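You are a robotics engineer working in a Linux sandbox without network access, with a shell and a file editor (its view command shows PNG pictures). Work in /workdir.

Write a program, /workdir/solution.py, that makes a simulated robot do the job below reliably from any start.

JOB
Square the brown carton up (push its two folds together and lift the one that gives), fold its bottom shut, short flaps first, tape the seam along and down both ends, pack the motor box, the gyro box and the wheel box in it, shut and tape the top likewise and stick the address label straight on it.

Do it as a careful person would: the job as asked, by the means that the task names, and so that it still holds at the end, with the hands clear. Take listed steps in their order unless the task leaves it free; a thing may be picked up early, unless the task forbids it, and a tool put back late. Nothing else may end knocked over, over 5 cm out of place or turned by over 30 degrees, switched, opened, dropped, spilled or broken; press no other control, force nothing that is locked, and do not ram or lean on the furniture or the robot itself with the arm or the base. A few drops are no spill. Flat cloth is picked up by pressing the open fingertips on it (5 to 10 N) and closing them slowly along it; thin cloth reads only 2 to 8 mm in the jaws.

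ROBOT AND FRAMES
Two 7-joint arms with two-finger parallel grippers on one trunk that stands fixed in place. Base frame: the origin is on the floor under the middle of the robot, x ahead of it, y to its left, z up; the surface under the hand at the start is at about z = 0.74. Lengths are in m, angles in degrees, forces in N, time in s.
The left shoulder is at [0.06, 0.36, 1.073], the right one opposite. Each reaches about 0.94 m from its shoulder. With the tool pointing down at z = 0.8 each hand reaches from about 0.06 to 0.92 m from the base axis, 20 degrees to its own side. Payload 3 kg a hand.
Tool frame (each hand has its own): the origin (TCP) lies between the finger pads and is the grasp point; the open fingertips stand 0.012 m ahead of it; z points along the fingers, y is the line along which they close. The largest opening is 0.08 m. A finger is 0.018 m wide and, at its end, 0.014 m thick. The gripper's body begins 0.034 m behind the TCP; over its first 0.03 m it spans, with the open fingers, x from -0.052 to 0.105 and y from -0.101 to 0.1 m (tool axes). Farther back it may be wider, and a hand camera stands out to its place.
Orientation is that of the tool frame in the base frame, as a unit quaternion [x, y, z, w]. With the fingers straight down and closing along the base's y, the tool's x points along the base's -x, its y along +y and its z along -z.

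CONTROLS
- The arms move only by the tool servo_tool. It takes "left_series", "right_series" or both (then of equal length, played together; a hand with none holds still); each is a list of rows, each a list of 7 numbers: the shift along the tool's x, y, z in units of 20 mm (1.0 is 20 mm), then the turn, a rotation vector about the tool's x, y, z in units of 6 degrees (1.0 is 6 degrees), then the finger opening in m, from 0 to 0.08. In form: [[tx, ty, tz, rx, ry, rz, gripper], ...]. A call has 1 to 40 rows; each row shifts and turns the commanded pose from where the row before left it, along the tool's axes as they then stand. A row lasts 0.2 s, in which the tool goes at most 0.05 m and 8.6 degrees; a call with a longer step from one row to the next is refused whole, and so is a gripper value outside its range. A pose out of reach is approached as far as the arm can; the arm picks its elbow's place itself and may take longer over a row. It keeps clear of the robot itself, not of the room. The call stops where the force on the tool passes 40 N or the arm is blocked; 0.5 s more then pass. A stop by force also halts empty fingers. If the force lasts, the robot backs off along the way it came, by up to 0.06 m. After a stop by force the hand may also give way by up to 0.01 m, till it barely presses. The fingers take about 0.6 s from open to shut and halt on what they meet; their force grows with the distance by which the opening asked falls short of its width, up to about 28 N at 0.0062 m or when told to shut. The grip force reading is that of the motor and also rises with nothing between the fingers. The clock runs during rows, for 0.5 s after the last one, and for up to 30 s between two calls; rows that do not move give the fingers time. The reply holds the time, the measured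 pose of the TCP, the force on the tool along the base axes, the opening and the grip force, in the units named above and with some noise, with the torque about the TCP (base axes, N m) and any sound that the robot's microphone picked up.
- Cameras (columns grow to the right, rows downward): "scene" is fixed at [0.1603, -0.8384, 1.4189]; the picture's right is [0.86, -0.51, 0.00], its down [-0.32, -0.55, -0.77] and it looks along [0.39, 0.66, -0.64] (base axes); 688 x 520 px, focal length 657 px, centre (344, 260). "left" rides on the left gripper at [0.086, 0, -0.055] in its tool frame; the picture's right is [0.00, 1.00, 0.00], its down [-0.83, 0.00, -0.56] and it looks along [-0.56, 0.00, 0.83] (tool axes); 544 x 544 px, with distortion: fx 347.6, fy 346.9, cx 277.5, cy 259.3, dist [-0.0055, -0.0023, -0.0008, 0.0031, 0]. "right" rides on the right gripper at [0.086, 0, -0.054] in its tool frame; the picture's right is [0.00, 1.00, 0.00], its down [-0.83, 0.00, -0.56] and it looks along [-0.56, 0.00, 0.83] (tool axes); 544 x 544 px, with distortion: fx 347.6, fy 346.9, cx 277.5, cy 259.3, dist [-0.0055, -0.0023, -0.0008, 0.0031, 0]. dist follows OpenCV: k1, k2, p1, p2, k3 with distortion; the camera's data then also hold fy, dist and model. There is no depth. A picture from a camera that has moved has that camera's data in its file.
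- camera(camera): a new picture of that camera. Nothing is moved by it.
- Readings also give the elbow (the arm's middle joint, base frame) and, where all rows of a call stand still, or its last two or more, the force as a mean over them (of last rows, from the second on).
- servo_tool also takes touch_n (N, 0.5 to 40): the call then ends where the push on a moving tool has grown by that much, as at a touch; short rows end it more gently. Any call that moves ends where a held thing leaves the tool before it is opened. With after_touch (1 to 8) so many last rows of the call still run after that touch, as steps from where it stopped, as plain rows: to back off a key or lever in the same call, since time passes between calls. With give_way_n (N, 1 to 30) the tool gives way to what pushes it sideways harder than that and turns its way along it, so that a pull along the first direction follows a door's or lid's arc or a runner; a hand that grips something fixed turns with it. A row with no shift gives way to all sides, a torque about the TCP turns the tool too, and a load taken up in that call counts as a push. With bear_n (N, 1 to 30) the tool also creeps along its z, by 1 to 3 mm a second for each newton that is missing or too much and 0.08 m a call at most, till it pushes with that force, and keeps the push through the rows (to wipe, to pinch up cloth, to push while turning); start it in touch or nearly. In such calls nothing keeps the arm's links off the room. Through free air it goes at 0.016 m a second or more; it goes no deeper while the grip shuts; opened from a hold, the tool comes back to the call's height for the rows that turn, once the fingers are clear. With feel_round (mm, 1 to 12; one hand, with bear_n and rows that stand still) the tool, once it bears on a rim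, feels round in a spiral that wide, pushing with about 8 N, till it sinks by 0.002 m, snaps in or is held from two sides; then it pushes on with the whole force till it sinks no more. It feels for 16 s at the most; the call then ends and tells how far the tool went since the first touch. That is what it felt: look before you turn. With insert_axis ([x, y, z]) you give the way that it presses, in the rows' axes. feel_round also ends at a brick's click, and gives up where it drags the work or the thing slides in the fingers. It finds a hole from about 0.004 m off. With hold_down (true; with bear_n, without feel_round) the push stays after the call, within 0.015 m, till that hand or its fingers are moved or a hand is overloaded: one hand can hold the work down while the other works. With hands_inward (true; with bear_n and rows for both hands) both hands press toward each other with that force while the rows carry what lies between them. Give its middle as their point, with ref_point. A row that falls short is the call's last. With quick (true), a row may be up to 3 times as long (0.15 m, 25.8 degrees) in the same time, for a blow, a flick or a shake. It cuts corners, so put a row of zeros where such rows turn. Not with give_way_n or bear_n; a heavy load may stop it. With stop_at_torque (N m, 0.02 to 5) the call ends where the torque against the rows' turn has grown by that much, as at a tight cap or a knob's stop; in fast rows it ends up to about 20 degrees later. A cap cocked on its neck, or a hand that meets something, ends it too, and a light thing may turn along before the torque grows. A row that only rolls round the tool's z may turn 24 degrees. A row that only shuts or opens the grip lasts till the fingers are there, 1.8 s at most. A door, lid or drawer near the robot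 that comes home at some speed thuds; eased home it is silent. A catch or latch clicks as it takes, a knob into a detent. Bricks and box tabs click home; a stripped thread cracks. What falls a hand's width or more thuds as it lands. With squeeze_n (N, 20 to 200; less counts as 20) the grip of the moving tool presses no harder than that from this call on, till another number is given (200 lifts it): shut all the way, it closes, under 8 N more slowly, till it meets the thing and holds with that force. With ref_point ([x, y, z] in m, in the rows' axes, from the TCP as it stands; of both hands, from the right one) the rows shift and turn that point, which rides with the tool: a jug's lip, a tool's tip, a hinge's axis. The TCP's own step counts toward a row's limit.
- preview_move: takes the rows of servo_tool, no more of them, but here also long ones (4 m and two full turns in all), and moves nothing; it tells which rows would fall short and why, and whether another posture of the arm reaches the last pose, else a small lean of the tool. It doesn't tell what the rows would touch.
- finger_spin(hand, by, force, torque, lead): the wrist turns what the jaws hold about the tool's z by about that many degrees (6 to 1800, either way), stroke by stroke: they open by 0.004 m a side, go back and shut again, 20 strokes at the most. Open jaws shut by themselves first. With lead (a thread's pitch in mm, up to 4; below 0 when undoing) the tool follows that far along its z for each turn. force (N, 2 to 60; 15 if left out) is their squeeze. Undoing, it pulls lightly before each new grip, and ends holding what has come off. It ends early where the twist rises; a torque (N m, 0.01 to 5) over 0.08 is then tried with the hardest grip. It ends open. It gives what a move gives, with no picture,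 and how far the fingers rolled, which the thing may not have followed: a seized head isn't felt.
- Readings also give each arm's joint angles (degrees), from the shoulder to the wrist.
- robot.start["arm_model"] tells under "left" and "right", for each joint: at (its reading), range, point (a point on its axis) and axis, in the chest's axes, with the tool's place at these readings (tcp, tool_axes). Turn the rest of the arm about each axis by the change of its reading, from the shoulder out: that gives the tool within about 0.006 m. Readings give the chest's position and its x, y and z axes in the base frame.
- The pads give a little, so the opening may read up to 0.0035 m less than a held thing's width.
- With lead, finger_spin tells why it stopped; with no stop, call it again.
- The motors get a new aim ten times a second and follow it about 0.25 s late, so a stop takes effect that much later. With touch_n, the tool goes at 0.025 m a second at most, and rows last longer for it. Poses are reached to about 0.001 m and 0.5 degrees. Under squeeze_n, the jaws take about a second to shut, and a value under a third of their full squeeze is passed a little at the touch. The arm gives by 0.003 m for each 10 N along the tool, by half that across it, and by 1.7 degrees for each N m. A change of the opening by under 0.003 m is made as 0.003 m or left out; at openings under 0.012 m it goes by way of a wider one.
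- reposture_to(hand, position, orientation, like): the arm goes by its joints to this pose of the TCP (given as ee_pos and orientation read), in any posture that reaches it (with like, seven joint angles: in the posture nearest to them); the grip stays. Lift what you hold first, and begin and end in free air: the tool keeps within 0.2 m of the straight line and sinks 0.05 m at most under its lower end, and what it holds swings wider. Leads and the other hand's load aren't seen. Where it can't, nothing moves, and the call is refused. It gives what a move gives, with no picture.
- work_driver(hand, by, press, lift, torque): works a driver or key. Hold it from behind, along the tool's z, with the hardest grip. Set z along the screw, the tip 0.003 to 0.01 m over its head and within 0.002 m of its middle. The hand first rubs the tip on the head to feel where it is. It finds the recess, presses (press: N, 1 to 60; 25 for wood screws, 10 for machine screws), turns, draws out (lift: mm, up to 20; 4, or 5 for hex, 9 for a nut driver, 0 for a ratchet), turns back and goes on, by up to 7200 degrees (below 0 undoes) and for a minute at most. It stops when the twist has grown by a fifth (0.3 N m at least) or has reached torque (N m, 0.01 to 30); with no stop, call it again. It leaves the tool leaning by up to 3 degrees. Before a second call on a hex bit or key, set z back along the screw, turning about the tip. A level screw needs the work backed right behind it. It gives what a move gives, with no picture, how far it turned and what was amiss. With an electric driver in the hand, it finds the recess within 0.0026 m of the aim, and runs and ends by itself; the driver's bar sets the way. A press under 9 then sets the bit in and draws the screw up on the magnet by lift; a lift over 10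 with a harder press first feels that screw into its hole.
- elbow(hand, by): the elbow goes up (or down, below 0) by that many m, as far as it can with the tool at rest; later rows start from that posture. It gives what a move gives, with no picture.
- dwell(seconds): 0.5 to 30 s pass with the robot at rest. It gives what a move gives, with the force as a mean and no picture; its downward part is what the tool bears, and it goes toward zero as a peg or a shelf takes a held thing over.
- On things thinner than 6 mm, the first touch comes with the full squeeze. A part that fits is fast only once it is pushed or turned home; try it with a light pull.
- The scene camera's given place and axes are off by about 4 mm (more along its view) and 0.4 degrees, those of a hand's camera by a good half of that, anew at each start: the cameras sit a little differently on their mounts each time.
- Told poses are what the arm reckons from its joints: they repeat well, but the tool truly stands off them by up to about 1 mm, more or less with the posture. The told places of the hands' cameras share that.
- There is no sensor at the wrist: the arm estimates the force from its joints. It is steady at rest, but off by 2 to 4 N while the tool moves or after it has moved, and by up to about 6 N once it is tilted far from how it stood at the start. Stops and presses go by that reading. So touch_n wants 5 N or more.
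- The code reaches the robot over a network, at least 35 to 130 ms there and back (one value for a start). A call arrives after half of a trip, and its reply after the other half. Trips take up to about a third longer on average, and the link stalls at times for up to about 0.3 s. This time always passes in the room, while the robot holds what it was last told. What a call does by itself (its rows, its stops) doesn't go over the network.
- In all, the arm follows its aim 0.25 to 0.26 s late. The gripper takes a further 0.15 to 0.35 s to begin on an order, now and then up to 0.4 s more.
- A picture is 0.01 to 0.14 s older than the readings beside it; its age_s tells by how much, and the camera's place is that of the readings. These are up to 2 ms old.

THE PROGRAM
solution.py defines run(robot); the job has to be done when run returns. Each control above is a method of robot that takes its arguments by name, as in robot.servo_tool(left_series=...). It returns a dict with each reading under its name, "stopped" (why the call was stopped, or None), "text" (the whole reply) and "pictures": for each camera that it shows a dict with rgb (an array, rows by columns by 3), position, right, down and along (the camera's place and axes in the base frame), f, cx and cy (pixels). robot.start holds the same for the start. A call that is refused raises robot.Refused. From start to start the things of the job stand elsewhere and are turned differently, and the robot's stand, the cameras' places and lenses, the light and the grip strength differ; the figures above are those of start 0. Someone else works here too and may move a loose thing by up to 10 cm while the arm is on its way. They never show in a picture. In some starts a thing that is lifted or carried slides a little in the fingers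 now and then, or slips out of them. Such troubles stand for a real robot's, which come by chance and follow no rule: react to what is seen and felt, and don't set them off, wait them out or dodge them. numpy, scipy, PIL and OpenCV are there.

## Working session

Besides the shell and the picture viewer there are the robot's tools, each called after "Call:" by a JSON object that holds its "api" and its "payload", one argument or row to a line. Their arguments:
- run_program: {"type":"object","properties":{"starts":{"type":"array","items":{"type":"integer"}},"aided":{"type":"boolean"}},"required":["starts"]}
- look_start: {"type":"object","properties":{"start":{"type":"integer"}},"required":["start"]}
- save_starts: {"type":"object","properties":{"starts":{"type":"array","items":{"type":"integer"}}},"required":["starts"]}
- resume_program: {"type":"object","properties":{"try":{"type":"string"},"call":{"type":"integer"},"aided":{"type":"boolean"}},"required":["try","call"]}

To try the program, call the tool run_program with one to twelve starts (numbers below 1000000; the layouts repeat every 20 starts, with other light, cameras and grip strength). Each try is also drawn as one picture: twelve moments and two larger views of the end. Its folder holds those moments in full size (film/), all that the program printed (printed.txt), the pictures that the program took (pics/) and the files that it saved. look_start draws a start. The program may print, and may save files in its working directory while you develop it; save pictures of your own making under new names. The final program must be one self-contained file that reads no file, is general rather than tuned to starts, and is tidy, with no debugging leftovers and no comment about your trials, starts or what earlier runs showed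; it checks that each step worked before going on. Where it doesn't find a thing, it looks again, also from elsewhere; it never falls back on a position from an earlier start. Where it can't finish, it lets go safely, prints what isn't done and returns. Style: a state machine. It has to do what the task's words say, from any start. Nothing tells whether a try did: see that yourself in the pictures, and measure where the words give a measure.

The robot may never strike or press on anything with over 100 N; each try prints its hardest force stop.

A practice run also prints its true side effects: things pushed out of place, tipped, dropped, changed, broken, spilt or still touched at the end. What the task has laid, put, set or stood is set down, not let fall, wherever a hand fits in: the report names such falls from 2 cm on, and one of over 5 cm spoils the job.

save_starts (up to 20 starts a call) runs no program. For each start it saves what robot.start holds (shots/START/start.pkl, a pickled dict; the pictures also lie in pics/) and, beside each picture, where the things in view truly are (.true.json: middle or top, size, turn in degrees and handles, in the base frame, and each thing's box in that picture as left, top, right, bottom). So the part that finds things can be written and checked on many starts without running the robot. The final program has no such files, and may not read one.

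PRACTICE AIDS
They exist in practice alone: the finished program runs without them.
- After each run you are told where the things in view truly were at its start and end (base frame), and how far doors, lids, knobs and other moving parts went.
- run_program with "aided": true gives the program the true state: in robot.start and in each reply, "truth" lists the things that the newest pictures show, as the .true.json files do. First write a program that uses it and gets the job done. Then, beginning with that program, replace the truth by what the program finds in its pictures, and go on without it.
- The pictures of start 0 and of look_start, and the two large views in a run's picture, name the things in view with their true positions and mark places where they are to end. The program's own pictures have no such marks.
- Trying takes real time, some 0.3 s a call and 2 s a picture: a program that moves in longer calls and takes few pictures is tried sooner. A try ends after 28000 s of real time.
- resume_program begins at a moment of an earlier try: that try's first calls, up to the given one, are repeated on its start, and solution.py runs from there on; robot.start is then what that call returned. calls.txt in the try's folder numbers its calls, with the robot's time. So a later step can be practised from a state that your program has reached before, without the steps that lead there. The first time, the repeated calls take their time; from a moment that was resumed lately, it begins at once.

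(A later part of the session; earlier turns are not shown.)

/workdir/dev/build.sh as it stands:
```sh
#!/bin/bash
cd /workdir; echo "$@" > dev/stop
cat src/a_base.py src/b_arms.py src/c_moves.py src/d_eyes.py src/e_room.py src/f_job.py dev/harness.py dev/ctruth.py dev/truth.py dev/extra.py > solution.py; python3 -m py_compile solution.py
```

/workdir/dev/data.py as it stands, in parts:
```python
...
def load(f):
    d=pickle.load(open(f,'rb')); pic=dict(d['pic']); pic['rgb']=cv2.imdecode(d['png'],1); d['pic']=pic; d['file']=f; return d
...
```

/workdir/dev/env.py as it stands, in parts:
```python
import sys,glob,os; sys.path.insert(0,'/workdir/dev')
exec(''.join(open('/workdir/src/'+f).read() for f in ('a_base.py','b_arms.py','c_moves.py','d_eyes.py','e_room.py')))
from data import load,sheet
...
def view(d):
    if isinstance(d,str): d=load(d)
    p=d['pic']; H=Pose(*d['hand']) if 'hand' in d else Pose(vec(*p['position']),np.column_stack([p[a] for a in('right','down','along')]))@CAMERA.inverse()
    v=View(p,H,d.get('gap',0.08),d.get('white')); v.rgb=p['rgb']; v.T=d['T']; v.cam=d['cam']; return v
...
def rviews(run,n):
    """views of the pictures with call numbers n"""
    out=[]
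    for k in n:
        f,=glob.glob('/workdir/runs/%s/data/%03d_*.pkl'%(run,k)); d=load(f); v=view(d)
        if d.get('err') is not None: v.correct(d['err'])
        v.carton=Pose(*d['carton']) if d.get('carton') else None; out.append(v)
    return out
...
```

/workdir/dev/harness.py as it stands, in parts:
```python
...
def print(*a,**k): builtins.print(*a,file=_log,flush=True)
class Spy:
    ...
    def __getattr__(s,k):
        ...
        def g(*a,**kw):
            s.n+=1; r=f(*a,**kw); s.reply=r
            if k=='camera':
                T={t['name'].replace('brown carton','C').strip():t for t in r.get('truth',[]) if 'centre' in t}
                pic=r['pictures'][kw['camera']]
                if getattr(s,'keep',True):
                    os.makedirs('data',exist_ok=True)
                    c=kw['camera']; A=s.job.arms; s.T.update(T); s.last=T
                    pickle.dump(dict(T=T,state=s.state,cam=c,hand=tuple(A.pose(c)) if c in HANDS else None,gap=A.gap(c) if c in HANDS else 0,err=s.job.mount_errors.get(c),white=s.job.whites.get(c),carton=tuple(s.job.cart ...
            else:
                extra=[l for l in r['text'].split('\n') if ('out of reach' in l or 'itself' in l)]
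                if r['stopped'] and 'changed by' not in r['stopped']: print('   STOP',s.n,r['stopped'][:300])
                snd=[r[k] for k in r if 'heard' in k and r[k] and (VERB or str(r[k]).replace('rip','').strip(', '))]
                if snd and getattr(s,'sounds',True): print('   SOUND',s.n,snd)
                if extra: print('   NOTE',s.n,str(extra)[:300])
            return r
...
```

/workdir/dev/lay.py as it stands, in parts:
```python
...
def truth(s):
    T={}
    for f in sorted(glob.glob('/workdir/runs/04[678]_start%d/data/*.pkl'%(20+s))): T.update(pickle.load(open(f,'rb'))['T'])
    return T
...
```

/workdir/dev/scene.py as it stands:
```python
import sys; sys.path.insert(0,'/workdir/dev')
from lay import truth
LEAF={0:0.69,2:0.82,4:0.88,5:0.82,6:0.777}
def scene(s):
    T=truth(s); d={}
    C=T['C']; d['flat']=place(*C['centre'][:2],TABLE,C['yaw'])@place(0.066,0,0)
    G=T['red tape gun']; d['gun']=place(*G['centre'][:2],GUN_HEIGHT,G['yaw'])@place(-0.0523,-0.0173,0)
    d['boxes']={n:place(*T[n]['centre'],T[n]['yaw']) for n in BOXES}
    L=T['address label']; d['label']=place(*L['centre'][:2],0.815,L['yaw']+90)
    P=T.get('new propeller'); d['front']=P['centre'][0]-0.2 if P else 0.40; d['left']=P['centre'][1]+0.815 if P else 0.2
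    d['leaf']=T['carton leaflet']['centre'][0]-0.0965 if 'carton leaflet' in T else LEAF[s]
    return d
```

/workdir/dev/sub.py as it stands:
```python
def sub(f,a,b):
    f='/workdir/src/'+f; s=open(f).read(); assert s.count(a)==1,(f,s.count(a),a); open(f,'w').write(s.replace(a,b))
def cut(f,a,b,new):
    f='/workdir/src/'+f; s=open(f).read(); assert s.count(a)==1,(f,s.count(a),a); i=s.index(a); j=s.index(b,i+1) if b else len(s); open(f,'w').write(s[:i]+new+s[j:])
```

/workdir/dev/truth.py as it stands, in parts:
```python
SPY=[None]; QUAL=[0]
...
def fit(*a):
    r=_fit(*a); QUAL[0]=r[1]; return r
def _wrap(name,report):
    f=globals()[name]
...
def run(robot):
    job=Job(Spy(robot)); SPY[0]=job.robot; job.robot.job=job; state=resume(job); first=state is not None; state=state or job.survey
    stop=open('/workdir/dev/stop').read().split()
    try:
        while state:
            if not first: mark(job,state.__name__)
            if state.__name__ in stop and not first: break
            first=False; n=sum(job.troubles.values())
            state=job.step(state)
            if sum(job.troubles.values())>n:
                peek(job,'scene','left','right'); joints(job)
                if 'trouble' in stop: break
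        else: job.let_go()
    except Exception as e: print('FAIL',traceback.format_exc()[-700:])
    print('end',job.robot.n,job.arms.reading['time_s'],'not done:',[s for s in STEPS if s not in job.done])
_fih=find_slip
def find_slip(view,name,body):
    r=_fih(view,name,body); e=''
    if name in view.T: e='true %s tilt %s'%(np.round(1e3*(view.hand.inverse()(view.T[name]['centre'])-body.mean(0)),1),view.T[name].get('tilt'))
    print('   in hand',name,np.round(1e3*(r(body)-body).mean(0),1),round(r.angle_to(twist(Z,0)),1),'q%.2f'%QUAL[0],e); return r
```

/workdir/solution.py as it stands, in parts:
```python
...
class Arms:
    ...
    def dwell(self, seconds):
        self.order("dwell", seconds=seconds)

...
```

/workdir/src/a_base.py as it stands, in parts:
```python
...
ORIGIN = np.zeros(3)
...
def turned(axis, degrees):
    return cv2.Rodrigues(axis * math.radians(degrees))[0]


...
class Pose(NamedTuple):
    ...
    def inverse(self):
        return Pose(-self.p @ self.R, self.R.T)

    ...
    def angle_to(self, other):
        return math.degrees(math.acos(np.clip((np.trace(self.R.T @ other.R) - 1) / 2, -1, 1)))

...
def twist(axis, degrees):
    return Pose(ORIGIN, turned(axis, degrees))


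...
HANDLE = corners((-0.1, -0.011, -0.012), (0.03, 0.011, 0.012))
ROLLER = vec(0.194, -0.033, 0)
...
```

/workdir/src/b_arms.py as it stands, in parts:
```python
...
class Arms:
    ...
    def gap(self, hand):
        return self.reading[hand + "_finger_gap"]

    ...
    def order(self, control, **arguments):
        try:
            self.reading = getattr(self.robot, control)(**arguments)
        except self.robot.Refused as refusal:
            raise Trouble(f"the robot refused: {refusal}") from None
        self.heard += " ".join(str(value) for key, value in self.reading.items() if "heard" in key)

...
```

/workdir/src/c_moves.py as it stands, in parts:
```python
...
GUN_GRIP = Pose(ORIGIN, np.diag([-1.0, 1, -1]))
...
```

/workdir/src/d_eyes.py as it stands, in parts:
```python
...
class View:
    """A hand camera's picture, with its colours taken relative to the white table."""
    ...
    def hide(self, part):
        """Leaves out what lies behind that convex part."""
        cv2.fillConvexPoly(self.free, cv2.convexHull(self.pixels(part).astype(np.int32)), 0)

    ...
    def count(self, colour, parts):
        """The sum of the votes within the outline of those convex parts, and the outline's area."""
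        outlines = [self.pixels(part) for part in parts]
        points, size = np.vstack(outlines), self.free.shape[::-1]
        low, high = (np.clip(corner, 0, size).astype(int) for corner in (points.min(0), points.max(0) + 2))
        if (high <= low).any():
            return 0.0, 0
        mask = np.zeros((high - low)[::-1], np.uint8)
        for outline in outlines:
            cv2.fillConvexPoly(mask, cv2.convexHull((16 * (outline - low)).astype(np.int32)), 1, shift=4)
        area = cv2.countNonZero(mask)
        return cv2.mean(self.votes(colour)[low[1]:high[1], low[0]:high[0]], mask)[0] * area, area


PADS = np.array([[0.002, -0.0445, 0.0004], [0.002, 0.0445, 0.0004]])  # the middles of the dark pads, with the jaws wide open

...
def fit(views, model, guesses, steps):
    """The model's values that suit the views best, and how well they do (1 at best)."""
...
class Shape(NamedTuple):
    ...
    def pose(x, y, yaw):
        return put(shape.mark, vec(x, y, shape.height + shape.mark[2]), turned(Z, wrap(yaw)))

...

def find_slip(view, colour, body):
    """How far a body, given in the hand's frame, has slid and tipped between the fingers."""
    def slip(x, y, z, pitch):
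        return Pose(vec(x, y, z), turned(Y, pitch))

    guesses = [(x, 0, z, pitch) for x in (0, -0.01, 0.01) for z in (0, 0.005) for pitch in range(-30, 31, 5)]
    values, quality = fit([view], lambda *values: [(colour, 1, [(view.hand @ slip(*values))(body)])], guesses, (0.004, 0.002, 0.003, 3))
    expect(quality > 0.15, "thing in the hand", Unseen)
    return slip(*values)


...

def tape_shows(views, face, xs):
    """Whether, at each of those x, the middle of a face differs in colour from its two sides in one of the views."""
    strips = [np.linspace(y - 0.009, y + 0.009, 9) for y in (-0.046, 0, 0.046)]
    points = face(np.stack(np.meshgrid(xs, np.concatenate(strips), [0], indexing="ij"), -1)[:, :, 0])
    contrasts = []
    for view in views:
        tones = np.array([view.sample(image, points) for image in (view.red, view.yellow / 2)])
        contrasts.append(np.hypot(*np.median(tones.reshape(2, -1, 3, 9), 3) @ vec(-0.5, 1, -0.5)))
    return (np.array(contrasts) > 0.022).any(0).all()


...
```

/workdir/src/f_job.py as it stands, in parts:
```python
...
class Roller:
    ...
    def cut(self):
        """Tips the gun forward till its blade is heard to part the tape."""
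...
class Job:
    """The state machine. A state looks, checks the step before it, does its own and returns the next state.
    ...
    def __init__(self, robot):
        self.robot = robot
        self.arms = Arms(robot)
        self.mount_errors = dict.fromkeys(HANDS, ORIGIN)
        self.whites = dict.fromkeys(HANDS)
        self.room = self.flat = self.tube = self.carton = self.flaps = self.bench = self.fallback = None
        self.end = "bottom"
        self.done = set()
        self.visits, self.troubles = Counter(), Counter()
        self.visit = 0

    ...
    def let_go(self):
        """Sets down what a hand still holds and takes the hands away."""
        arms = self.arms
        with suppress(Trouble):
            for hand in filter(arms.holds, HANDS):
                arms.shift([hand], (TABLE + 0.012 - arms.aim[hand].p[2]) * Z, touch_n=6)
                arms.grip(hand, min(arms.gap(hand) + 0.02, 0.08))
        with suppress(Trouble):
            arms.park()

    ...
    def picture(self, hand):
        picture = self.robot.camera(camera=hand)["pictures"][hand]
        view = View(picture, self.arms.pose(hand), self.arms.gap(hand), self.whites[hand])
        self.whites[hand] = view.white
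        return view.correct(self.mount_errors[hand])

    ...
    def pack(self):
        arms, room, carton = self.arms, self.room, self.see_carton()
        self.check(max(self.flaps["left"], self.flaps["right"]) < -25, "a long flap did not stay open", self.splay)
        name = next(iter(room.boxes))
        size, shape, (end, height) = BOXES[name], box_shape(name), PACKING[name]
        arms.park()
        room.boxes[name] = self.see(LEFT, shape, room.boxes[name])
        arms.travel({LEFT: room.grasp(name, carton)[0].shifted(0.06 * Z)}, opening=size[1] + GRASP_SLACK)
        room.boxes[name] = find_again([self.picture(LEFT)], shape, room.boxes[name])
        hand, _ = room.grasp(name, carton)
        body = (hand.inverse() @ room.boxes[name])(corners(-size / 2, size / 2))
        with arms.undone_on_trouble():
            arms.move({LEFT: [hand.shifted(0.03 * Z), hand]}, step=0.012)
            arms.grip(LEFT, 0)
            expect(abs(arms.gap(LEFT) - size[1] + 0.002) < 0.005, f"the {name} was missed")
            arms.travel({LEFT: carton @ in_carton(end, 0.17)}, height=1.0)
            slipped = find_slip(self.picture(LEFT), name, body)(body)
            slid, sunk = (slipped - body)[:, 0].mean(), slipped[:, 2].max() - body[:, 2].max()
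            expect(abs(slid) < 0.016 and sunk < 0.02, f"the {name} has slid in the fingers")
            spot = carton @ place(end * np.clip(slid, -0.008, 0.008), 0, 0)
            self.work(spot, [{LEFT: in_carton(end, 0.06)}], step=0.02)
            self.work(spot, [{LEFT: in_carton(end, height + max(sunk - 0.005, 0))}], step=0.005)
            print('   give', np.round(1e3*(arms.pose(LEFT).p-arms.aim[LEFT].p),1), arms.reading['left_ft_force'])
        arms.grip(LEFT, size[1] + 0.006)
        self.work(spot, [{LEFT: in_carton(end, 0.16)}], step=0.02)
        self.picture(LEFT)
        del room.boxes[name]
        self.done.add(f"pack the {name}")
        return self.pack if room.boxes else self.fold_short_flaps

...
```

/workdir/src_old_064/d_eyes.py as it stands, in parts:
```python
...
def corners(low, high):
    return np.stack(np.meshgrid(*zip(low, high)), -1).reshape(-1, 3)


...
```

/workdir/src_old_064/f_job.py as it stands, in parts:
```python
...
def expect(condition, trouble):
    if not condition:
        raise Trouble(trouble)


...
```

View /workdir/tmp/m.png

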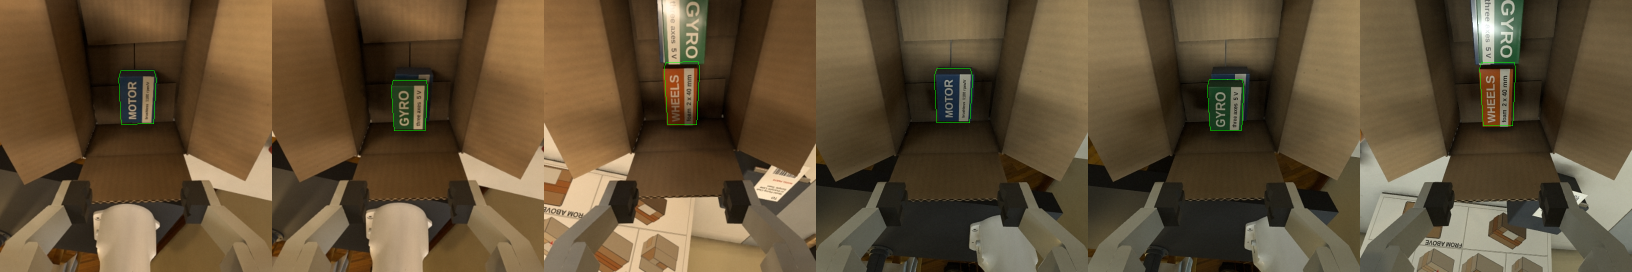

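```bash
cd /workdir; cat > tmp/ed.py <<'E'
exec(open('/workdir/dev/sub.py').read())
cut('d_eyes.py','def find_slip(','def tape_shows','''def find_slip(view, colour, body, ways):
    """How far a body, given in the hand's frame, has tipped between the fingers and slid those ways."""
    def slip(pitch, *slides):
        return Pose(np.dot(slides, ways), turned(Y, pitch))

    guesses = [(pitch, slide, *[0] * len(ways[1:])) for pitch in range(-40, 41, 5) for slide in (0, -0.008, 0.008)]
    values, quality = fit([view], lambda *values: [(colour, 1, [(view.hand @ slip(*values))(body)])], guesses, [3] + [0.003] * len(ways))
    expect(quality > 0.15, "thing in the hand", Unseen)
    return slip(*values)


def find_gun_grip(view):
    """The hand's pose in the frame of the gun, by the well-lit part of the handle."""
    view.hide(view.hand(corners((-0.06, -0.04, -0.012), (0.022, 0.04, -0.012))))
    grip = GUN_GRIP @ Pose(ORIGIN, find_slip(view, "red", GUN_GRIP.inverse()(HANDLE), [Y]).R.T)
    return grip if grip.angle_to(GUN_GRIP) > 1.5 else GUN_GRIP


''')
sub('d_eyes.py','''PADS = np.array''','''    def shows(self, colour, part):
        votes, area = self.count(colour, [part])
        return votes > 0.1 * area


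PADS = np.array''')
sub('d_eyes.py','''* area, area


    def shows''','''* area, area

    def shows''')
sub('f_job.py','name, body)(body)','name, body, [X, Z])(body)')
s=open('/workdir/dev/truth.py').read().replace('def find_slip(view,name,body):\n    r=_fih(view,name,body)','def find_slip(view,name,body,w):\n    r=_fih(view,name,body,w)').replace("    print('   in hand'","    if name!='red' or r.angle_to(twist(Z,0))>1.2: print('   in hand'").replace(",e); return r",",e)\n    return r")
open('/workdir/dev/truth.py','w').write(s)
E
python3 tmp/ed.py; dev/build.sh trouble; cat > tmp/g2.py <<'E'
exec(open('/workdir/dev/env.py').read())
for run,ns in (('074_start40',(146,149,175)),('074_start42',(126,129,153,292,295)),('074_start43',(168,171)),('074_start44',(138,141))):
    for n,v in zip(ns,rviews(run,ns)):
        g=find_gun_grip(v); slip=find_slip(v,'red',GUN_GRIP.inverse()(HANDLE),[Y]); print(run,n,np.round(1e3*(g.inverse()(ROLLER)-GUN_GRIP.inverse()(ROLLER)),1),slip.angle_to(twist(Z,0)))
E
OMP_NUM_THREADS=1 python3 tmp/g2.py; tail -8 dev/truth.py
```

```text
074_start40 146 [0. 0. 0.] 0.3882326737039659
074_start40 149 [ 0.1  0.  -7.6] 2.2460890185833717
074_start40 175 [0. 0. 0.] 0.3362622116547762
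074_start42 126 [0. 0. 0.] 0.10800587252044931
074_start42 129 [0. 0. 0.] 0.2719681837954594
074_start42 153 [0. 0. 0.] 0.5129124696183466
074_start42 292 [0. 0. 0.] 0.18286993664015055
074_start42 295 [0. 0. 0.] 0.8363337568936965
074_start43 168 [0. 0. 0.] 0.17630812854067976
074_start43 171 [0.2 0.  9.8] 2.8979818772524384
074_start44 138 [0. 0. 0.] 0.04377550799721998
074_start44 141 [0. 0. 0.] 1.4490931391717186
    except Exception as e: print('FAIL',traceback.format_exc()[-700:])
    print('end',job.robot.n,job.arms.reading['time_s'],'not done:',[s for s in STEPS if s not in job.done])
_fih=find_slip
def find_slip(view,name,body,w):
    r=_fih(view,name,body,w); e=''
    if name in view.T: e='true %s tilt %s'%(np.round(1e3*(view.hand.inverse()(view.T[name]['centre'])-body.mean(0)),1),view.T[name].get('tilt'))
    if name!='red' or r.angle_to(twist(Z,0))>1.2: print('   in hand',name,np.round(1e3*(r(body)-body).mean(0),1),round(r.angle_to(twist(Z,0)),1),'q%.2f'%QUAL[0],e)
    return r
```

```bash
cd /workdir; cat > tmp/g3.py <<'E'
exec(open('/workdir/dev/env.py').read())
for run in ('074_start40',):
  for f in sorted(glob.glob('runs/%s/data/*.pkl'%run))[::2]:
    d=load(f); p=d['pic']
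    if d['hand']: print(f.split('/')[-1][:-4],np.round(1e3*Pose(*d['hand']).inverse()(p['position']),1),p.get('age_s'),end=' | ')
E
OMP_NUM_THREADS=1 python3 tmp/g3.py; sed -n 1,12p runs/074_start40/calls.txt | cut -c1-200
```

```text
003_survey_left [ 85.6   0.2 -54.5] 0.046 | 006_survey_left [ 85.5   0.1 -54.5] 0.017 | 011_make_room_left [ 86.1  -0.  -54.7] 0.022 | 022_place_flat_right [ 86.5   0.2 -56.1] 0.043 | 031_place_flat_right [ 86.6   0.3 -56.5] 0.048 | 040_place_flat_right [ 87.    0.3 -56.3] 0.025 | 044_square_up_right [ 85.8  -0.3 -55.8] 0.026 | 061_place_tube_right [ 85.    0.8 -56.5] 0.035 | 075_place_tube_right [ 85.    1.  -56.5] 0.022 | 092_turn_to_bench_right [ 85.5   1.1 -56.4] 0.036 | 103_turn_to_bench_right [ 84.9   0.8 -56.6] 0.043 | 119_fold_long_flaps_right [ 85.    1.  -56.3] 0.047 | 131_hold_shut_right [ 85.    0.6 -55.9] 0.027 | 139_take_gun_right [ 86.6   0.6 -56.1] 0.042 | 146_tape_right [ 86.4   0.8 -56.3] 0.029 | 175_put_gun_back_right [ 86.5   0.6 -56.2] 0.018 | 184_check_tape_right [ 85.2   1.2 -56.1] 0.044 | 187_check_tape_right [ 84.9   0.4 -56. ] 0.035 | 206_splay_right [ 85.    0.9 -56.3] 0.029 | 216_pack_right [ 85.    0.9 -56.4] 0.034 | 221_pack_left [ 85.8   0.3 -54.4] 0.02 | 230_pack_left [ 86.2  -0.6 -54.9] 0.021 | 234_pack_right [ 85.    0.9 -56.3] 0.04 | 240_pack_left [ 85.7   0.6 -54.8] 0.028 | 249_pack_left [ 86.   -0.7 -54.7] 0.023 | 253_pack_right [ 85.1   0.8 -56.3] 0.031 | 259_pack_left [ 86.   -0.2 -54.6] 0.039 | 268_pack_left [ 85.5   0.5 -54.8] 0.025 | 272_fold_short_flaps_right [ 84.8   1.2 -56.6] 0.047 | 1 1.1 s dwell
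2 3.0 s servo_tool
3 3.1 s camera
4 3.2 s camera
5 5.2 s servo_tool
6 5.2 s camera
7 5.3 s camera
8 8.5 s servo_tool
9 9.7 s dwell
10 18.7 s servo_tool
11 18.8 s camera
12 20.2 s servo_tool
```

```bash
cd /workdir; cat > tmp/ed.py <<'E'
exec(open('/workdir/dev/sub.py').read())
sub('f_job.py','''        picture = self.robot.camera(camera=hand)["pictures"][hand]
        view = View(picture, self.arms.pose(hand), self.arms.gap(hand), self.whites[hand])
''','''        arms = self.arms
        arms.order("camera", camera=hand)
        view = View(arms.reading["pictures"][hand], arms.pose(hand), arms.gap(hand), self.whites[hand])
''')
sub('f_job.py','''        self.robot = robot
        self.arms = Arms''','''        self.arms = Arms''')
s=open('/workdir/dev/harness.py').read().replace("A=s.job.arms; s.T.update(T)","A=s.job.arms; A.reading=r; s.T.update(T)")
open('/workdir/dev/harness.py','w').write(s)
s=open('/workdir/dev/truth.py').read().replace("job=Job(Spy(robot)); SPY","job=Job(Spy(robot)); job.robot=job.arms.robot; SPY")
open('/workdir/dev/truth.py','w').write(s)
E
python3 tmp/ed.py; dev/build.sh trouble
```

```text
(no output)
```

Call:
{"api": "run_program", "payload": {
  "starts": [42,43,44,40],
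  "aided": true
}}

```text
start 42: the program crashed; ended at 4 s after 3 calls; force stops 0; side effects: none; picture: runs/075_start42/film.png
truly, at the start (base frame, m): motor box middle [0.446, 0.088, 0.758], turned 33.0 degrees; brown carton inside top [0.501, -0.103, 0.811], turned -80.0 degrees; wheel box middle [0.644, 0.141, 0.755], turned 132.0 degrees; address label middle [0.699, 0.009, 0.815], turned -102.0 degrees; brown carton back top flap middle [0.641, -0.214, 0.75], turned to 0.0 degrees (shut 90.0, open 0.0); red tape gun middle [0.566, -0.394, 0.769], turned 18.0 degrees; brown carton back wall middle [0.563, -0.229, 0.75], turned to 178.0 degrees (shut 90.0, open 0.0); brown carton right bottom flap middle [0.495, -0.269, 0.744], turned to -0.0 degrees (shut 90.0, open 0.0); brown carton back bottom flap middle [0.486, -0.243, 0.75], turned to 0.0 degrees (shut 90.0, open 0.0); brown carton front top flap middle [0.617, -0.082, 0.742], turned to 0.0 degrees (shut 90.0, open 0.0); brown carton left top flap middle [0.608, -0.055, 0.748], turned to 0.0 degrees (shut 90.0, open 0.0); label feeder middle [0.736, 0.001, 0.777], turned -102.0 degrees; brown carton left wall middle [0.534, -0.069, 0.748], turned to 2.0 degrees (shut 90.0, open 0.0); carton leaflet middle [0.926, -0.155, 0.873], turned -91.0 degrees; brown carton front bottom flap middle [0.461, -0.11, 0.742], turned to 0.0 degrees (shut 90.0, open 0.0); brown carton left bottom flap middle [0.46, -0.082, 0.748], turned to 0.0 degrees (shut 90.0, open 0.0)
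truly, at the end (base frame, m): brown carton middle [0.539, -0.096, 0.742], turned -80.0 degrees; motor box middle [0.446, 0.088, 0.758], turned 33.0 degrees; brown carton inside top [0.501, -0.103, 0.811], turned -80.0 degrees; gyro box middle [0.455, 0.21, 0.753], turned 88.0 degrees; wheel box middle [0.644, 0.141, 0.755], turned 132.0 degrees; address label middle [0.699, 0.009, 0.815], turned -102.0 degrees; red tape gun middle [0.566, -0.394, 0.769], turned 18.0 degrees; brown carton back bottom flap middle [0.486, -0.243, 0.75], turned to 0.0 degrees (shut 90.0, open 0.0); brown carton right bottom flap middle [0.495, -0.269, 0.744], turned to -0.0 degrees (shut 90.0, open 0.0); brown carton left bottom flap middle [0.46, -0.082, 0.748], turned to 0.0 degrees (shut 90.0, open 0.0); brown carton back wall middle [0.563, -0.229, 0.75], turned to 178.0 degrees (shut 90.0, open 0.0); brown carton left wall middle [0.534, -0.069, 0.748], turned to 2.0 degrees (shut 90.0, open 0.0); brown carton front bottom flap middle [0.461, -0.11, 0.742], turned to 0.0 degrees (shut 90.0, open 0.0); brown carton left top flap middle [0.608, -0.055, 0.748], turned to 0.0 degrees (shut 90.0, open 0.0)
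truly, parts that move: brown carton back top flap turns from 90 (shut) to 0 (open) degrees: 0 at the start, 0 to 0 on the way, 0 at the end; brown carton back wall turns from 90 (shut) to 0 (open) degrees: 178 at the start, 178 to 178 on the way, 178 at the end; brown carton right bottom flap turns from 90 (shut) to 0 (open) degrees: -0 at the start, -0 to -0 on the way, -0 at the end; brown carton back bottom flap turns from 90 (shut) to 0 (open) degrees: 0 at the start, 0 to 0 on the way, 0 at the end; brown carton front top flap turns from 90 (shut) to 0 (open) degrees: 0 at the start, 0 to 0 on the way, 0 at the end; brown carton left top flap turns from 90 (shut) to 0 (open) degrees: 0 at the start, 0 to 0 on the way, 0 at the end; brown carton left wall turns from 90 (shut) to 0 (open) degrees: 2 at the start, 2 to 2 on the way, 2 at the end; brown carton front bottom flap turns from 90 (shut) to 0 (open) degrees: 0 at the start, 0 to 0 on the way, 0 at the end
Traceback (most recent call last):
  File "solution.py", line 1973, in run
    print('end',job.robot.n,job.arms.reading['time_s'],'not done:',[s for s in STEPS if s not in job.done])
                            ~~~~~~~~~~~~~~~~^^^^^^^^^^
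KeyError: 'time_s'

start 43: the program crashed; ended at 3 s after 3 calls; force stops 0; side effects: none; picture: runs/075_start43/film.png
truly, at the start (base frame, m): brown carton middle [0.412, -0.197, 0.742], turned -111.0 degrees; motor box middle [0.349, -0.014, 0.758], turned 5.0 degrees; brown carton inside top [0.376, -0.184, 0.811], turned -111.0 degrees; gyro box middle [0.351, 0.104, 0.753], turned -38.0 degrees; wheel box middle [0.46, 0.069, 0.755], turned 69.0 degrees; address label middle [0.558, -0.007, 0.815], turned -116.0 degrees; brown carton back top flap middle [0.438, -0.351, 0.75], turned to 0.0 degrees (shut 90.0, open 0.0); brown carton back wall middle [0.364, -0.323, 0.75], turned to 178.0 degrees (shut 90.0, open 0.0); brown carton front top flap middle [0.486, -0.225, 0.742], turned to 0.0 degrees (shut 90.0, open 0.0); brown carton left top flap middle [0.492, -0.198, 0.748], turned to 0.0 degrees (shut 90.0, open 0.0); label feeder middle [0.592, -0.023, 0.777], turned -116.0 degrees; red tape gun middle [0.437, -0.499, 0.769], turned -7.0 degrees; brown carton left wall middle [0.422, -0.171, 0.748], turned to 2.0 degrees (shut 90.0, open 0.0); brown carton back bottom flap middle [0.29, -0.295, 0.75], turned to 0.0 degrees (shut 90.0, open 0.0); brown carton right bottom flap middle [0.284, -0.323, 0.744], turned to -0.0 degrees (shut 90.0, open 0.0); brown carton front bottom flap middle [0.338, -0.169, 0.742], turned to 0.0 degrees (shut 90.0, open 0.0)
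truly, at the end (base frame, m): brown carton middle [0.412, -0.197, 0.742], turned -111.0 degrees; motor box middle [0.349, -0.014, 0.758], turned 5.0 degrees; brown carton inside top [0.376, -0.184, 0.811], turned -111.0 degrees; gyro box middle [0.351, 0.104, 0.753], turned -38.0 degrees; wheel box middle [0.46, 0.069, 0.755], turned 69.0 degrees; address label middle [0.558, -0.007, 0.815], turned -116.0 degrees; brown carton back top flap middle [0.438, -0.351, 0.75], turned to 0.0 degrees (shut 90.0, open 0.0); label feeder middle [0.592, -0.023, 0.777], turned -116.0 degrees; brown carton back wall middle [0.364, -0.323, 0.75], turned to 178.0 degrees (shut 90.0, open 0.0); red tape gun middle [0.437, -0.499, 0.769], turned -7.0 degrees; brown carton front top flap middle [0.486, -0.225, 0.742], turned to 0.0 degrees (shut 90.0, open 0.0); brown carton left top flap middle [0.492, -0.198, 0.748], turned to 0.0 degrees (shut 90.0, open 0.0); brown carton back bottom flap middle [0.29, -0.295, 0.75], turned to 0.0 degrees (shut 90.0, open 0.0); brown carton left wall middle [0.422, -0.171, 0.748], turned to 2.0 degrees (shut 90.0, open 0.0); brown carton right bottom flap middle [0.284, -0.323, 0.744], turned to -0.0 degrees (shut 90.0, open 0.0)
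truly, parts that move: brown carton back top flap turns from 90 (shut) to 0 (open) degrees: 0 at the start, 0 to 0 on the way, 0 at the end; brown carton back wall turns from 90 (shut) to 0 (open) degrees: 178 at the start, 178 to 178 on the way, 178 at the end; brown carton front top flap turns from 90 (shut) to 0 (open) degrees: 0 at the start, 0 to 0 on the way, 0 at the end; brown carton left top flap turns from 90 (shut) to 0 (open) degrees: 0 at the start, 0 to 0 on the way, 0 at the end; brown carton left wall turns from 90 (shut) to 0 (open) degrees: 2 at the start, 2 to 2 on the way, 2 at the end; brown carton back bottom flap turns from 90 (shut) to 0 (open) degrees: 0 at the start, 0 to 0 on the way, 0 at the end; brown carton right bottom flap turns from 90 (shut) to 0 (open) degrees: -0 at the start, -0 to -0 on the way, -0 at the end; brown carton front bottom flap turns from 90 (shut) to 0 (open) degrees: 0 at the start, 0 to 0 on the way, 0 at the end
Traceback (most recent call last):
  File "solution.py", line 1973, in run
    print('end',job.robot.n,job.arms.reading['time_s'],'not done:',[s for s in STEPS if s not in job.done])
                            ~~~~~~~~~~~~~~~~^^^^^^^^^^
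KeyError: 'time_s'

start 44: the program crashed; ended at 3 s after 3 calls; force stops 0; side effects: none; picture: runs/075_start44/film.png
truly, at the start (base frame, m): brown carton middle [0.567, -0.225, 0.742], turned 3.0 degrees; motor box middle [0.533, 0.113, 0.758], turned 100.0 degrees; brown carton inside top [0.569, -0.264, 0.811], turned 3.0 degrees; gyro box middle [0.774, 0.15, 0.753], turned 80.0 degrees; wheel box middle [0.549, -0.044, 0.755], turned -82.0 degrees; address label middle [0.743, 0.022, 0.815], turned -113.0 degrees; label feeder middle [0.778, 0.007, 0.777], turned -113.0 degrees; brown carton left bottom flap middle [0.543, -0.302, 0.748], turned to 0.0 degrees (shut 90.0, open 0.0); brown carton front bottom flap middle [0.571, -0.304, 0.742], turned to 0.0 degrees (shut 90.0, open 0.0); red tape gun middle [0.667, -0.449, 0.769], turned 15.0 degrees; brown carton left wall middle [0.539, -0.226, 0.748], turned to 2.0 degrees (shut 90.0, open 0.0); brown carton back bottom flap middle [0.706, -0.297, 0.75], turned to 0.0 degrees (shut 90.0, open 0.0); new propeller middle [0.599, -0.61, 0.765], turned 0.0 degrees; brown carton left top flap middle [0.535, -0.151, 0.748], turned to 0.0 degrees (shut 90.0, open 0.0); brown carton back wall middle [0.701, -0.218, 0.75], turned to 178.0 degrees (shut 90.0, open 0.0); brown carton front top flap middle [0.563, -0.146, 0.742], turned to 0.0 degrees (shut 90.0, open 0.0)
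truly, at the end (base frame, m): brown carton middle [0.567, -0.225, 0.742], turned 3.0 degrees; motor box middle [0.533, 0.113, 0.758], turned 100.0 degrees; brown carton inside top [0.569, -0.264, 0.811], turned 3.0 degrees; gyro box middle [0.774, 0.15, 0.753], turned 80.0 degrees; wheel box middle [0.549, -0.044, 0.755], turned -82.0 degrees; address label middle [0.743, 0.022, 0.815], turned -113.0 degrees; brown carton left bottom flap middle [0.543, -0.302, 0.748], turned to 0.0 degrees (shut 90.0, open 0.0); brown carton front bottom flap middle [0.571, -0.304, 0.742], turned to 0.0 degrees (shut 90.0, open 0.0); brown carton left wall middle [0.539, -0.226, 0.748], turned to 2.0 degrees (shut 90.0, open 0.0)
truly, parts that move: brown carton left bottom flap turns from 90 (shut) to 0 (open) degrees: 0 at the start, 0 to 0 on the way, 0 at the end; brown carton front bottom flap turns from 90 (shut) to 0 (open) degrees: 0 at the start, 0 to 0 on the way, 0 at the end; brown carton left wall turns from 90 (shut) to 0 (open) degrees: 2 at the start, 2 to 2 on the way, 2 at the end; brown carton back bottom flap turns from 90 (shut) to 0 (open) degrees: 0 at the start, 0 to 0 on the way, 0 at the end; brown carton left top flap turns from 90 (shut) to 0 (open) degrees: 0 at the start, 0 to 0 on the way, 0 at the end; brown carton back wall turns from 90 (shut) to 0 (open) degrees: 178 at the start, 178 to 178 on the way, 178 at the end; brown carton front top flap turns from 90 (shut) to 0 (open) degrees: 0 at the start, 0 to 0 on the way, 0 at the end
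Traceback (most recent call last):
  File "solution.py", line 1973, in run
    print('end',job.robot.n,job.arms.reading['time_s'],'not done:',[s for s in STEPS if s not in job.done])
                            ~~~~~~~~~~~~~~~~^^^^^^^^^^
KeyError: 'time_s'

start 40: the program crashed; ended at 3 s after 3 calls; force stops 0; side effects: none; picture: runs/075_start40/film.png
truly, at the start (base frame, m): brown carton middle [0.479, -0.247, 0.742], turned -110.0 degrees; motor box middle [0.318, -0.075, 0.758], turned 129.0 degrees; brown carton inside top [0.443, -0.234, 0.811], turned -110.0 degrees; gyro box middle [0.344, 0.023, 0.753], turned 149.0 degrees; wheel box middle [0.497, -0.043, 0.755], turned 80.0 degrees; address label middle [0.575, -0.051, 0.815], turned -88.0 degrees; label feeder middle [0.613, -0.049, 0.777], turned -88.0 degrees; brown carton back bottom flap middle [0.358, -0.347, 0.75], turned to 0.0 degrees (shut 90.0, open 0.0); brown carton back wall middle [0.433, -0.374, 0.75], turned to 178.0 degrees (shut 90.0, open 0.0); brown carton right bottom flap middle [0.352, -0.374, 0.744], turned to -0.0 degrees (shut 90.0, open 0.0); brown carton back top flap middle [0.507, -0.401, 0.75], turned to 0.0 degrees (shut 90.0, open 0.0); brown carton front bottom flap middle [0.405, -0.22, 0.742], turned to 0.0 degrees (shut 90.0, open 0.0); brown carton left bottom flap middle [0.418, -0.195, 0.748], turned to 0.0 degrees (shut 90.0, open 0.0); brown carton left wall middle [0.488, -0.221, 0.748], turned to 2.0 degrees (shut 90.0, open 0.0); brown carton front top flap middle [0.553, -0.274, 0.742], turned to 0.0 degrees (shut 90.0, open 0.0); brown carton left top flap middle [0.559, -0.247, 0.748], turned to 0.0 degrees (shut 90.0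, open 0.0)
truly, at the end (base frame, m): brown carton middle [0.479, -0.247, 0.742], turned -110.0 degrees; motor box middle [0.318, -0.075, 0.758], turned 129.0 degrees; brown carton inside top [0.443, -0.234, 0.811], turned -110.0 degrees; gyro box middle [0.344, 0.023, 0.753], turned 149.0 degrees; wheel box middle [0.497, -0.043, 0.755], turned 80.0 degrees; address label middle [0.575, -0.051, 0.815], turned -88.0 degrees; brown carton back wall middle [0.433, -0.374, 0.75], turned to 178.0 degrees (shut 90.0, open 0.0); brown carton back top flap middle [0.507, -0.401, 0.75], turned to 0.0 degrees (shut 90.0, open 0.0); brown carton back bottom flap middle [0.358, -0.347, 0.75], turned to 0.0 degrees (shut 90.0, open 0.0); label feeder middle [0.613, -0.049, 0.777], turned -88.0 degrees; brown carton left wall middle [0.488, -0.221, 0.748], turned to 2.0 degrees (shut 90.0, open 0.0); brown carton right bottom flap middle [0.352, -0.374, 0.744], turned to -0.0 degrees (shut 90.0, open 0.0); brown carton front top flap middle [0.553, -0.274, 0.742], turned to 0.0 degrees (shut 90.0, open 0.0); brown carton left top flap middle [0.559, -0.247, 0.748], turned to 0.0 degrees (shut 90.0, open 0.0); brown carton front bottom flap middle [0.405, -0.22, 0.742], turned to 0.0 degrees (shut 90.0, open 0.0); brown carton left bottom flap middle [0.418, -0.195, 0.748], turned to 0.0 degrees (shut 90.0, open 0.0)
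truly, parts that move: brown carton back bottom flap turns from 90 (shut) to 0 (open) degrees: 0 at the start, 0 to 0 on the way, 0 at the end; brown carton back wall turns from 90 (shut) to 0 (open) degrees: 178 at the start, 178 to 178 on the way, 178 at the end; brown carton right bottom flap turns from 90 (shut) to 0 (open) degrees: -0 at the start, -0 to -0 on the way, -0 at the end; brown carton back top flap turns from 90 (shut) to 0 (open) degrees: 0 at the start, 0 to 0 on the way, 0 at the end; brown carton front bottom flap turns from 90 (shut) to 0 (open) degrees: 0 at the start, 0 to 0 on the way, 0 at the end; brown carton left bottom flap turns from 90 (shut) to 0 (open) degrees: 0 at the start, 0 to 0 on the way, 0 at the end; brown carton left wall turns from 90 (shut) to 0 (open) degrees: 2 at the start, 2 to 2 on the way, 2 at the end; brown carton front top flap turns from 90 (shut) to 0 (open) degrees: 0 at the start, 0 to 0 on the way, 0 at the end
Traceback (most recent call last):
  File "solution.py", line 1973, in run
    print('end',job.robot.n,job.arms.reading['time_s'],'not done:',[s for s in STEPS if s not in job.done])
                            ~~~~~~~~~~~~~~~~^^^^^^^^^^
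KeyError: 'time_s'
```

```bash
cd /workdir; cat > tmp/ed.py <<'E'
exec(open('/workdir/dev/sub.py').read())
sub('f_job.py','''        arms = self.arms
        arms.order("camera", camera=hand)
        view = View(arms.reading["pictures"][hand], arms.pose(hand), arms.gap(hand), self.whites[hand])
''','''        arms = self.arms
        arms.dwell(0.5)
        view = View(arms.robot.camera(camera=hand)["pictures"][hand], arms.pose(hand), arms.gap(hand), self.whites[hand])
''')
s=open('/workdir/dev/harness.py').read().replace("A=s.job.arms; A.reading=r; s.T.update(T)","A=s.job.arms; s.T.update(T)")
open('/workdir/dev/harness.py','w').write(s)
E
python3 tmp/ed.py; dev/build.sh trouble; python3 -m pyflakes solution.py 2>&1 | head; cat dev/dry.py
```

```text
python3.13: No module named pyflakes
import sys; sys.path.insert(0,'/workdir/dev')
import kin, numpy as np
src=''.join(open('/workdir/src/'+f).read() for f in ('a_base.py','b_arms.py','c_moves.py'))
exec(src)
ARM={LEFT:kin.L,RIGHT:kin.Rr}
def check(hand,poses,q=None,show=1):
    a=ARM[hand]; out=a.path([(P.p,P.R) for P in poses],q=q,show=False)
    Q=np.array([o[0] for o in out]); ok=[o[1] for o in out]
    if show: print(hand[0],'ok' if all(ok) else 'BAD%s'%[i for i,o in enumerate(ok) if not o][:6],'min',Q.min(0).round().astype(int),'max',Q.max(0).round().astype(int))
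    return Q,ok
def segdist(a,b,c,d):
    t=np.linspace(0,1,15)[:,None]; P=a+t*(b-a); Q=c+t*(d-c); return np.linalg.norm(P[:,None]-Q[None],axis=2).min()
def caps(h,q):
    p,R,P,A=ARM[h].fk(q)
    return dict(upper=(P[0],P[2],0.065),elbow=(P[2],P[3],0.065),fore=(P[3],P[4],0.065),wrist=(P[4],P[6]-R[:,2]*0.107,0.06),top=(P[6]-R[:,2]*0.14,P[6]-R[:,2]*0.0,0.05))
def armgap(ql,qr):
    return min((round(segdist(a,b,c,d)-r-s,3),n,m) for n,(a,b,r) in caps(LEFT,ql).items() for m,(c,d,s) in caps(RIGHT,qr).items())
```

Call:
{"api": "run_program", "payload": {
  "starts": [42,43],
  "aided": true
}}

```text
start 42: the program ran to its end; ended at 884 s after 444 calls; force stops 0; side effects: none; picture: runs/076_start42/film.png
truly, at the start (base frame, m): motor box middle [0.446, 0.088, 0.758], turned 33.0 degrees; brown carton inside top [0.501, -0.103, 0.811], turned -80.0 degrees; wheel box middle [0.644, 0.141, 0.755], turned 132.0 degrees; address label middle [0.699, 0.009, 0.815], turned -102.0 degrees; brown carton back top flap middle [0.641, -0.214, 0.75], turned to 0.0 degrees (shut 90.0, open 0.0); red tape gun middle [0.566, -0.394, 0.769], turned 18.0 degrees; brown carton back wall middle [0.563, -0.229, 0.75], turned to 178.0 degrees (shut 90.0, open 0.0); brown carton right bottom flap middle [0.495, -0.269, 0.744], turned to -0.0 degrees (shut 90.0, open 0.0); brown carton back bottom flap middle [0.486, -0.243, 0.75], turned to 0.0 degrees (shut 90.0, open 0.0); brown carton front top flap middle [0.617, -0.082, 0.742], turned to 0.0 degrees (shut 90.0, open 0.0); brown carton left top flap middle [0.608, -0.055, 0.748], turned to 0.0 degrees (shut 90.0, open 0.0); label feeder middle [0.736, 0.001, 0.777], turned -102.0 degrees; brown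 carton left wall middle [0.534, -0.069, 0.748], turned to 2.0 degrees (shut 90.0, open 0.0); carton leaflet middle [0.926, -0.155, 0.873], turned -91.0 degrees; brown carton front bottom flap middle [0.461, -0.11, 0.742], turned to 0.0 degrees (shut 90.0, open 0.0); brown carton left bottom flap middle [0.46, -0.082, 0.748], turned to 0.0 degrees (shut 90.0, open 0.0)
truly, at the end (base frame, m): brown carton middle [0.492, -0.14, 0.786], turned 10.0 degrees; address label middle [0.494, -0.18, 0.833], turned -80.0 degrees; brown carton front top flap middle [0.498, -0.174, 0.831], turned to 90.2 degrees (shut 90.0, open 0.0); brown carton right top flap middle [0.567, -0.198, 0.827], turned to 89.9 degrees (shut 90.0, open 0.0); brown carton back top flap middle [0.513, -0.242, 0.831], turned to 90.0 degrees (shut 90.0, open 0.0); brown carton left top flap middle [0.444, -0.218, 0.827], turned to 89.9 degrees (shut 90.0, open 0.0); brown carton right wall middle [0.601, -0.192, 0.786], turned to 88.5 degrees (shut 90.0, open 0.0); brown carton back wall middle [0.519, -0.276, 0.786], turned to 91.5 degrees (shut 90.0, open 0.0); brown carton left wall middle [0.41, -0.224, 0.786], turned to 88.5 degrees (shut 90.0, open 0.0); brown carton left bottom flap middle [0.444, -0.218, 0.745], turned to 89.7 degrees (shut 90.0, open 0.0); red tape gun middle [0.568, -0.395, 0.769], turned 19.0 degrees; label feeder middle [0.736, 0.001, 0.777], turned -102.0 degrees; carton leaflet middle [0.926, -0.155, 0.873], turned -91.0 degrees; new propeller middle [0.549, -0.56, 0.765], turned 0.0 degrees
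truly, parts that move: brown carton back top flap turns from 90 (shut) to 0 (open) degrees: 0 at the start, -84.7 to 90.4 on the way, 90 at the end; brown carton back wall turns from 90 (shut) to 0 (open) degrees: 178 at the start, 49.6 to 178 on the way, 91.5 at the end; brown carton right bottom flap turns from 90 (shut) to 0 (open) degrees: -0 at the start, -0 to 153.2 on the way, 89.7 at the end; brown carton back bottom flap turns from 90 (shut) to 0 (open) degrees: 0 at the start, -1.5 to 90.5 on the way, 90 at the end; brown carton front top flap turns from 90 (shut) to 0 (open) degrees: 0 at the start, -83.9 to 90.4 on the way, 90.2 at the end; brown carton left top flap turns from 90 (shut) to 0 (open) degrees: 0 at the start, 0 to 103.8 on the way, 89.9 at the end; brown carton left wall turns from 90 (shut) to 0 (open) degrees: 2 at the start, 2 to 130.4 on the way, 88.5 at the end; brown carton front bottom flap turns from 90 (shut) to 0 (open) degrees: 0 at the start, -1.2 to 90.5 on the way, 90 at the end

start 43: the program ran to its end; ended at 686 s after 342 calls; force stops 0; side effects: parcel back top is still touched; picture: runs/076_start43/film.png
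truly, at the start (base frame, m): brown carton middle [0.412, -0.197, 0.742], turned -111.0 degrees; motor box middle [0.349, -0.014, 0.758], turned 5.0 degrees; brown carton inside top [0.376, -0.184, 0.811], turned -111.0 degrees; gyro box middle [0.351, 0.104, 0.753], turned -38.0 degrees; wheel box middle [0.46, 0.069, 0.755], turned 69.0 degrees; address label middle [0.558, -0.007, 0.815], turned -116.0 degrees; brown carton back top flap middle [0.438, -0.351, 0.75], turned to 0.0 degrees (shut 90.0, open 0.0); brown carton back wall middle [0.364, -0.323, 0.75], turned to 178.0 degrees (shut 90.0, open 0.0); brown carton front top flap middle [0.486, -0.225, 0.742], turned to 0.0 degrees (shut 90.0, open 0.0); brown carton left top flap middle [0.492, -0.198, 0.748], turned to 0.0 degrees (shut 90.0, open 0.0); label feeder middle [0.592, -0.023, 0.777], turned -116.0 degrees; red tape gun middle [0.437, -0.499, 0.769], turned -7.0 degrees; brown carton left wall middle [0.422, -0.171, 0.748], turned to 2.0 degrees (shut 90.0, open 0.0); brown carton back bottom flap middle [0.29, -0.295, 0.75], turned to 0.0 degrees (shut 90.0, open 0.0); brown carton right bottom flap middle [0.284, -0.323, 0.744], turned to -0.0 degrees (shut 90.0, open 0.0); brown carton front bottom flap middle [0.338, -0.169, 0.742], turned to 0.0 degrees (shut 90.0, open 0.0)
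truly, at the end (base frame, m): brown carton middle [0.478, -0.199, 0.786], turned 16.0 degrees; motor box middle [0.464, -0.278, 0.765], turned 16.0 degrees; gyro box middle [0.463, -0.275, 0.796], turned -163.0 degrees; wheel box middle [0.543, -0.253, 0.762], turned -164.0 degrees; address label middle [0.558, -0.007, 0.815], turned -116.0 degrees; brown carton back top flap middle [0.515, -0.305, 0.852], turned to 51.9 degrees (shut 90.0, open 0.0); brown carton front top flap middle [0.471, -0.175, 0.854], turned to -48.1 degrees (shut 90.0, open 0.0); brown carton right top flap middle [0.561, -0.25, 0.828], turned to 88.6 degrees (shut 90.0, open 0.0); brown carton back wall middle [0.522, -0.331, 0.786], turned to 92.9 degrees (shut 90.0, open 0.0); brown carton left top flap middle [0.439, -0.281, 0.83], turned to 84.6 degrees (shut 90.0, open 0.0); brown carton right wall middle [0.593, -0.239, 0.786], turned to 87.1 degrees (shut 90.0, open 0.0); brown carton back bottom flap middle [0.513, -0.298, 0.742], turned to 90.0 degrees (shut 90.0, open 0.0); brown carton right bottom flap middle [0.561, -0.25, 0.746], turned to 89.9 degrees (shut 90.0, open 0.0); brown carton left wall middle [0.407, -0.291, 0.786], turned to 87.1 degrees (shut 90.0, open 0.0); red tape gun middle [0.438, -0.499, 0.769], turned -7.0 degrees; label feeder middle [0.592, -0.023, 0.777], turned -116.0 degrees
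truly, parts that move: brown carton back top flap turns from 90 (shut) to 0 (open) degrees: 0 at the start, -84.9 to 52.8 on the way, 51.9 at the end; brown carton back wall turns from 90 (shut) to 0 (open) degrees: 178 at the start, 49.5 to 178 on the way, 92.9 at the end; brown carton front top flap turns from 90 (shut) to 0 (open) degrees: 0 at the start, -84.7 to 1.1 on the way, -48.1 at the end; brown carton left top flap turns from 90 (shut) to 0 (open) degrees: 0 at the start, 0 to 99.3 on the way, 84.6 at the end; brown carton left wall turns from 90 (shut) to 0 (open) degrees: 2 at the start, 2 to 130.5 on the way, 87.1 at the end; brown carton back bottom flap turns from 90 (shut) to 0 (open) degrees: 0 at the start, -1.5 to 90.6 on the way, 90 at the end; brown carton right bottom flap turns from 90 (shut) to 0 (open) degrees: -0 at the start, -0 to 154.6 on the way, 89.9 at the end; brown carton front bottom flap turns from 90 (shut) to 0 (open) degrees: 0 at the start, -1.2 to 90.6 on the way, 90.2 at the end
```

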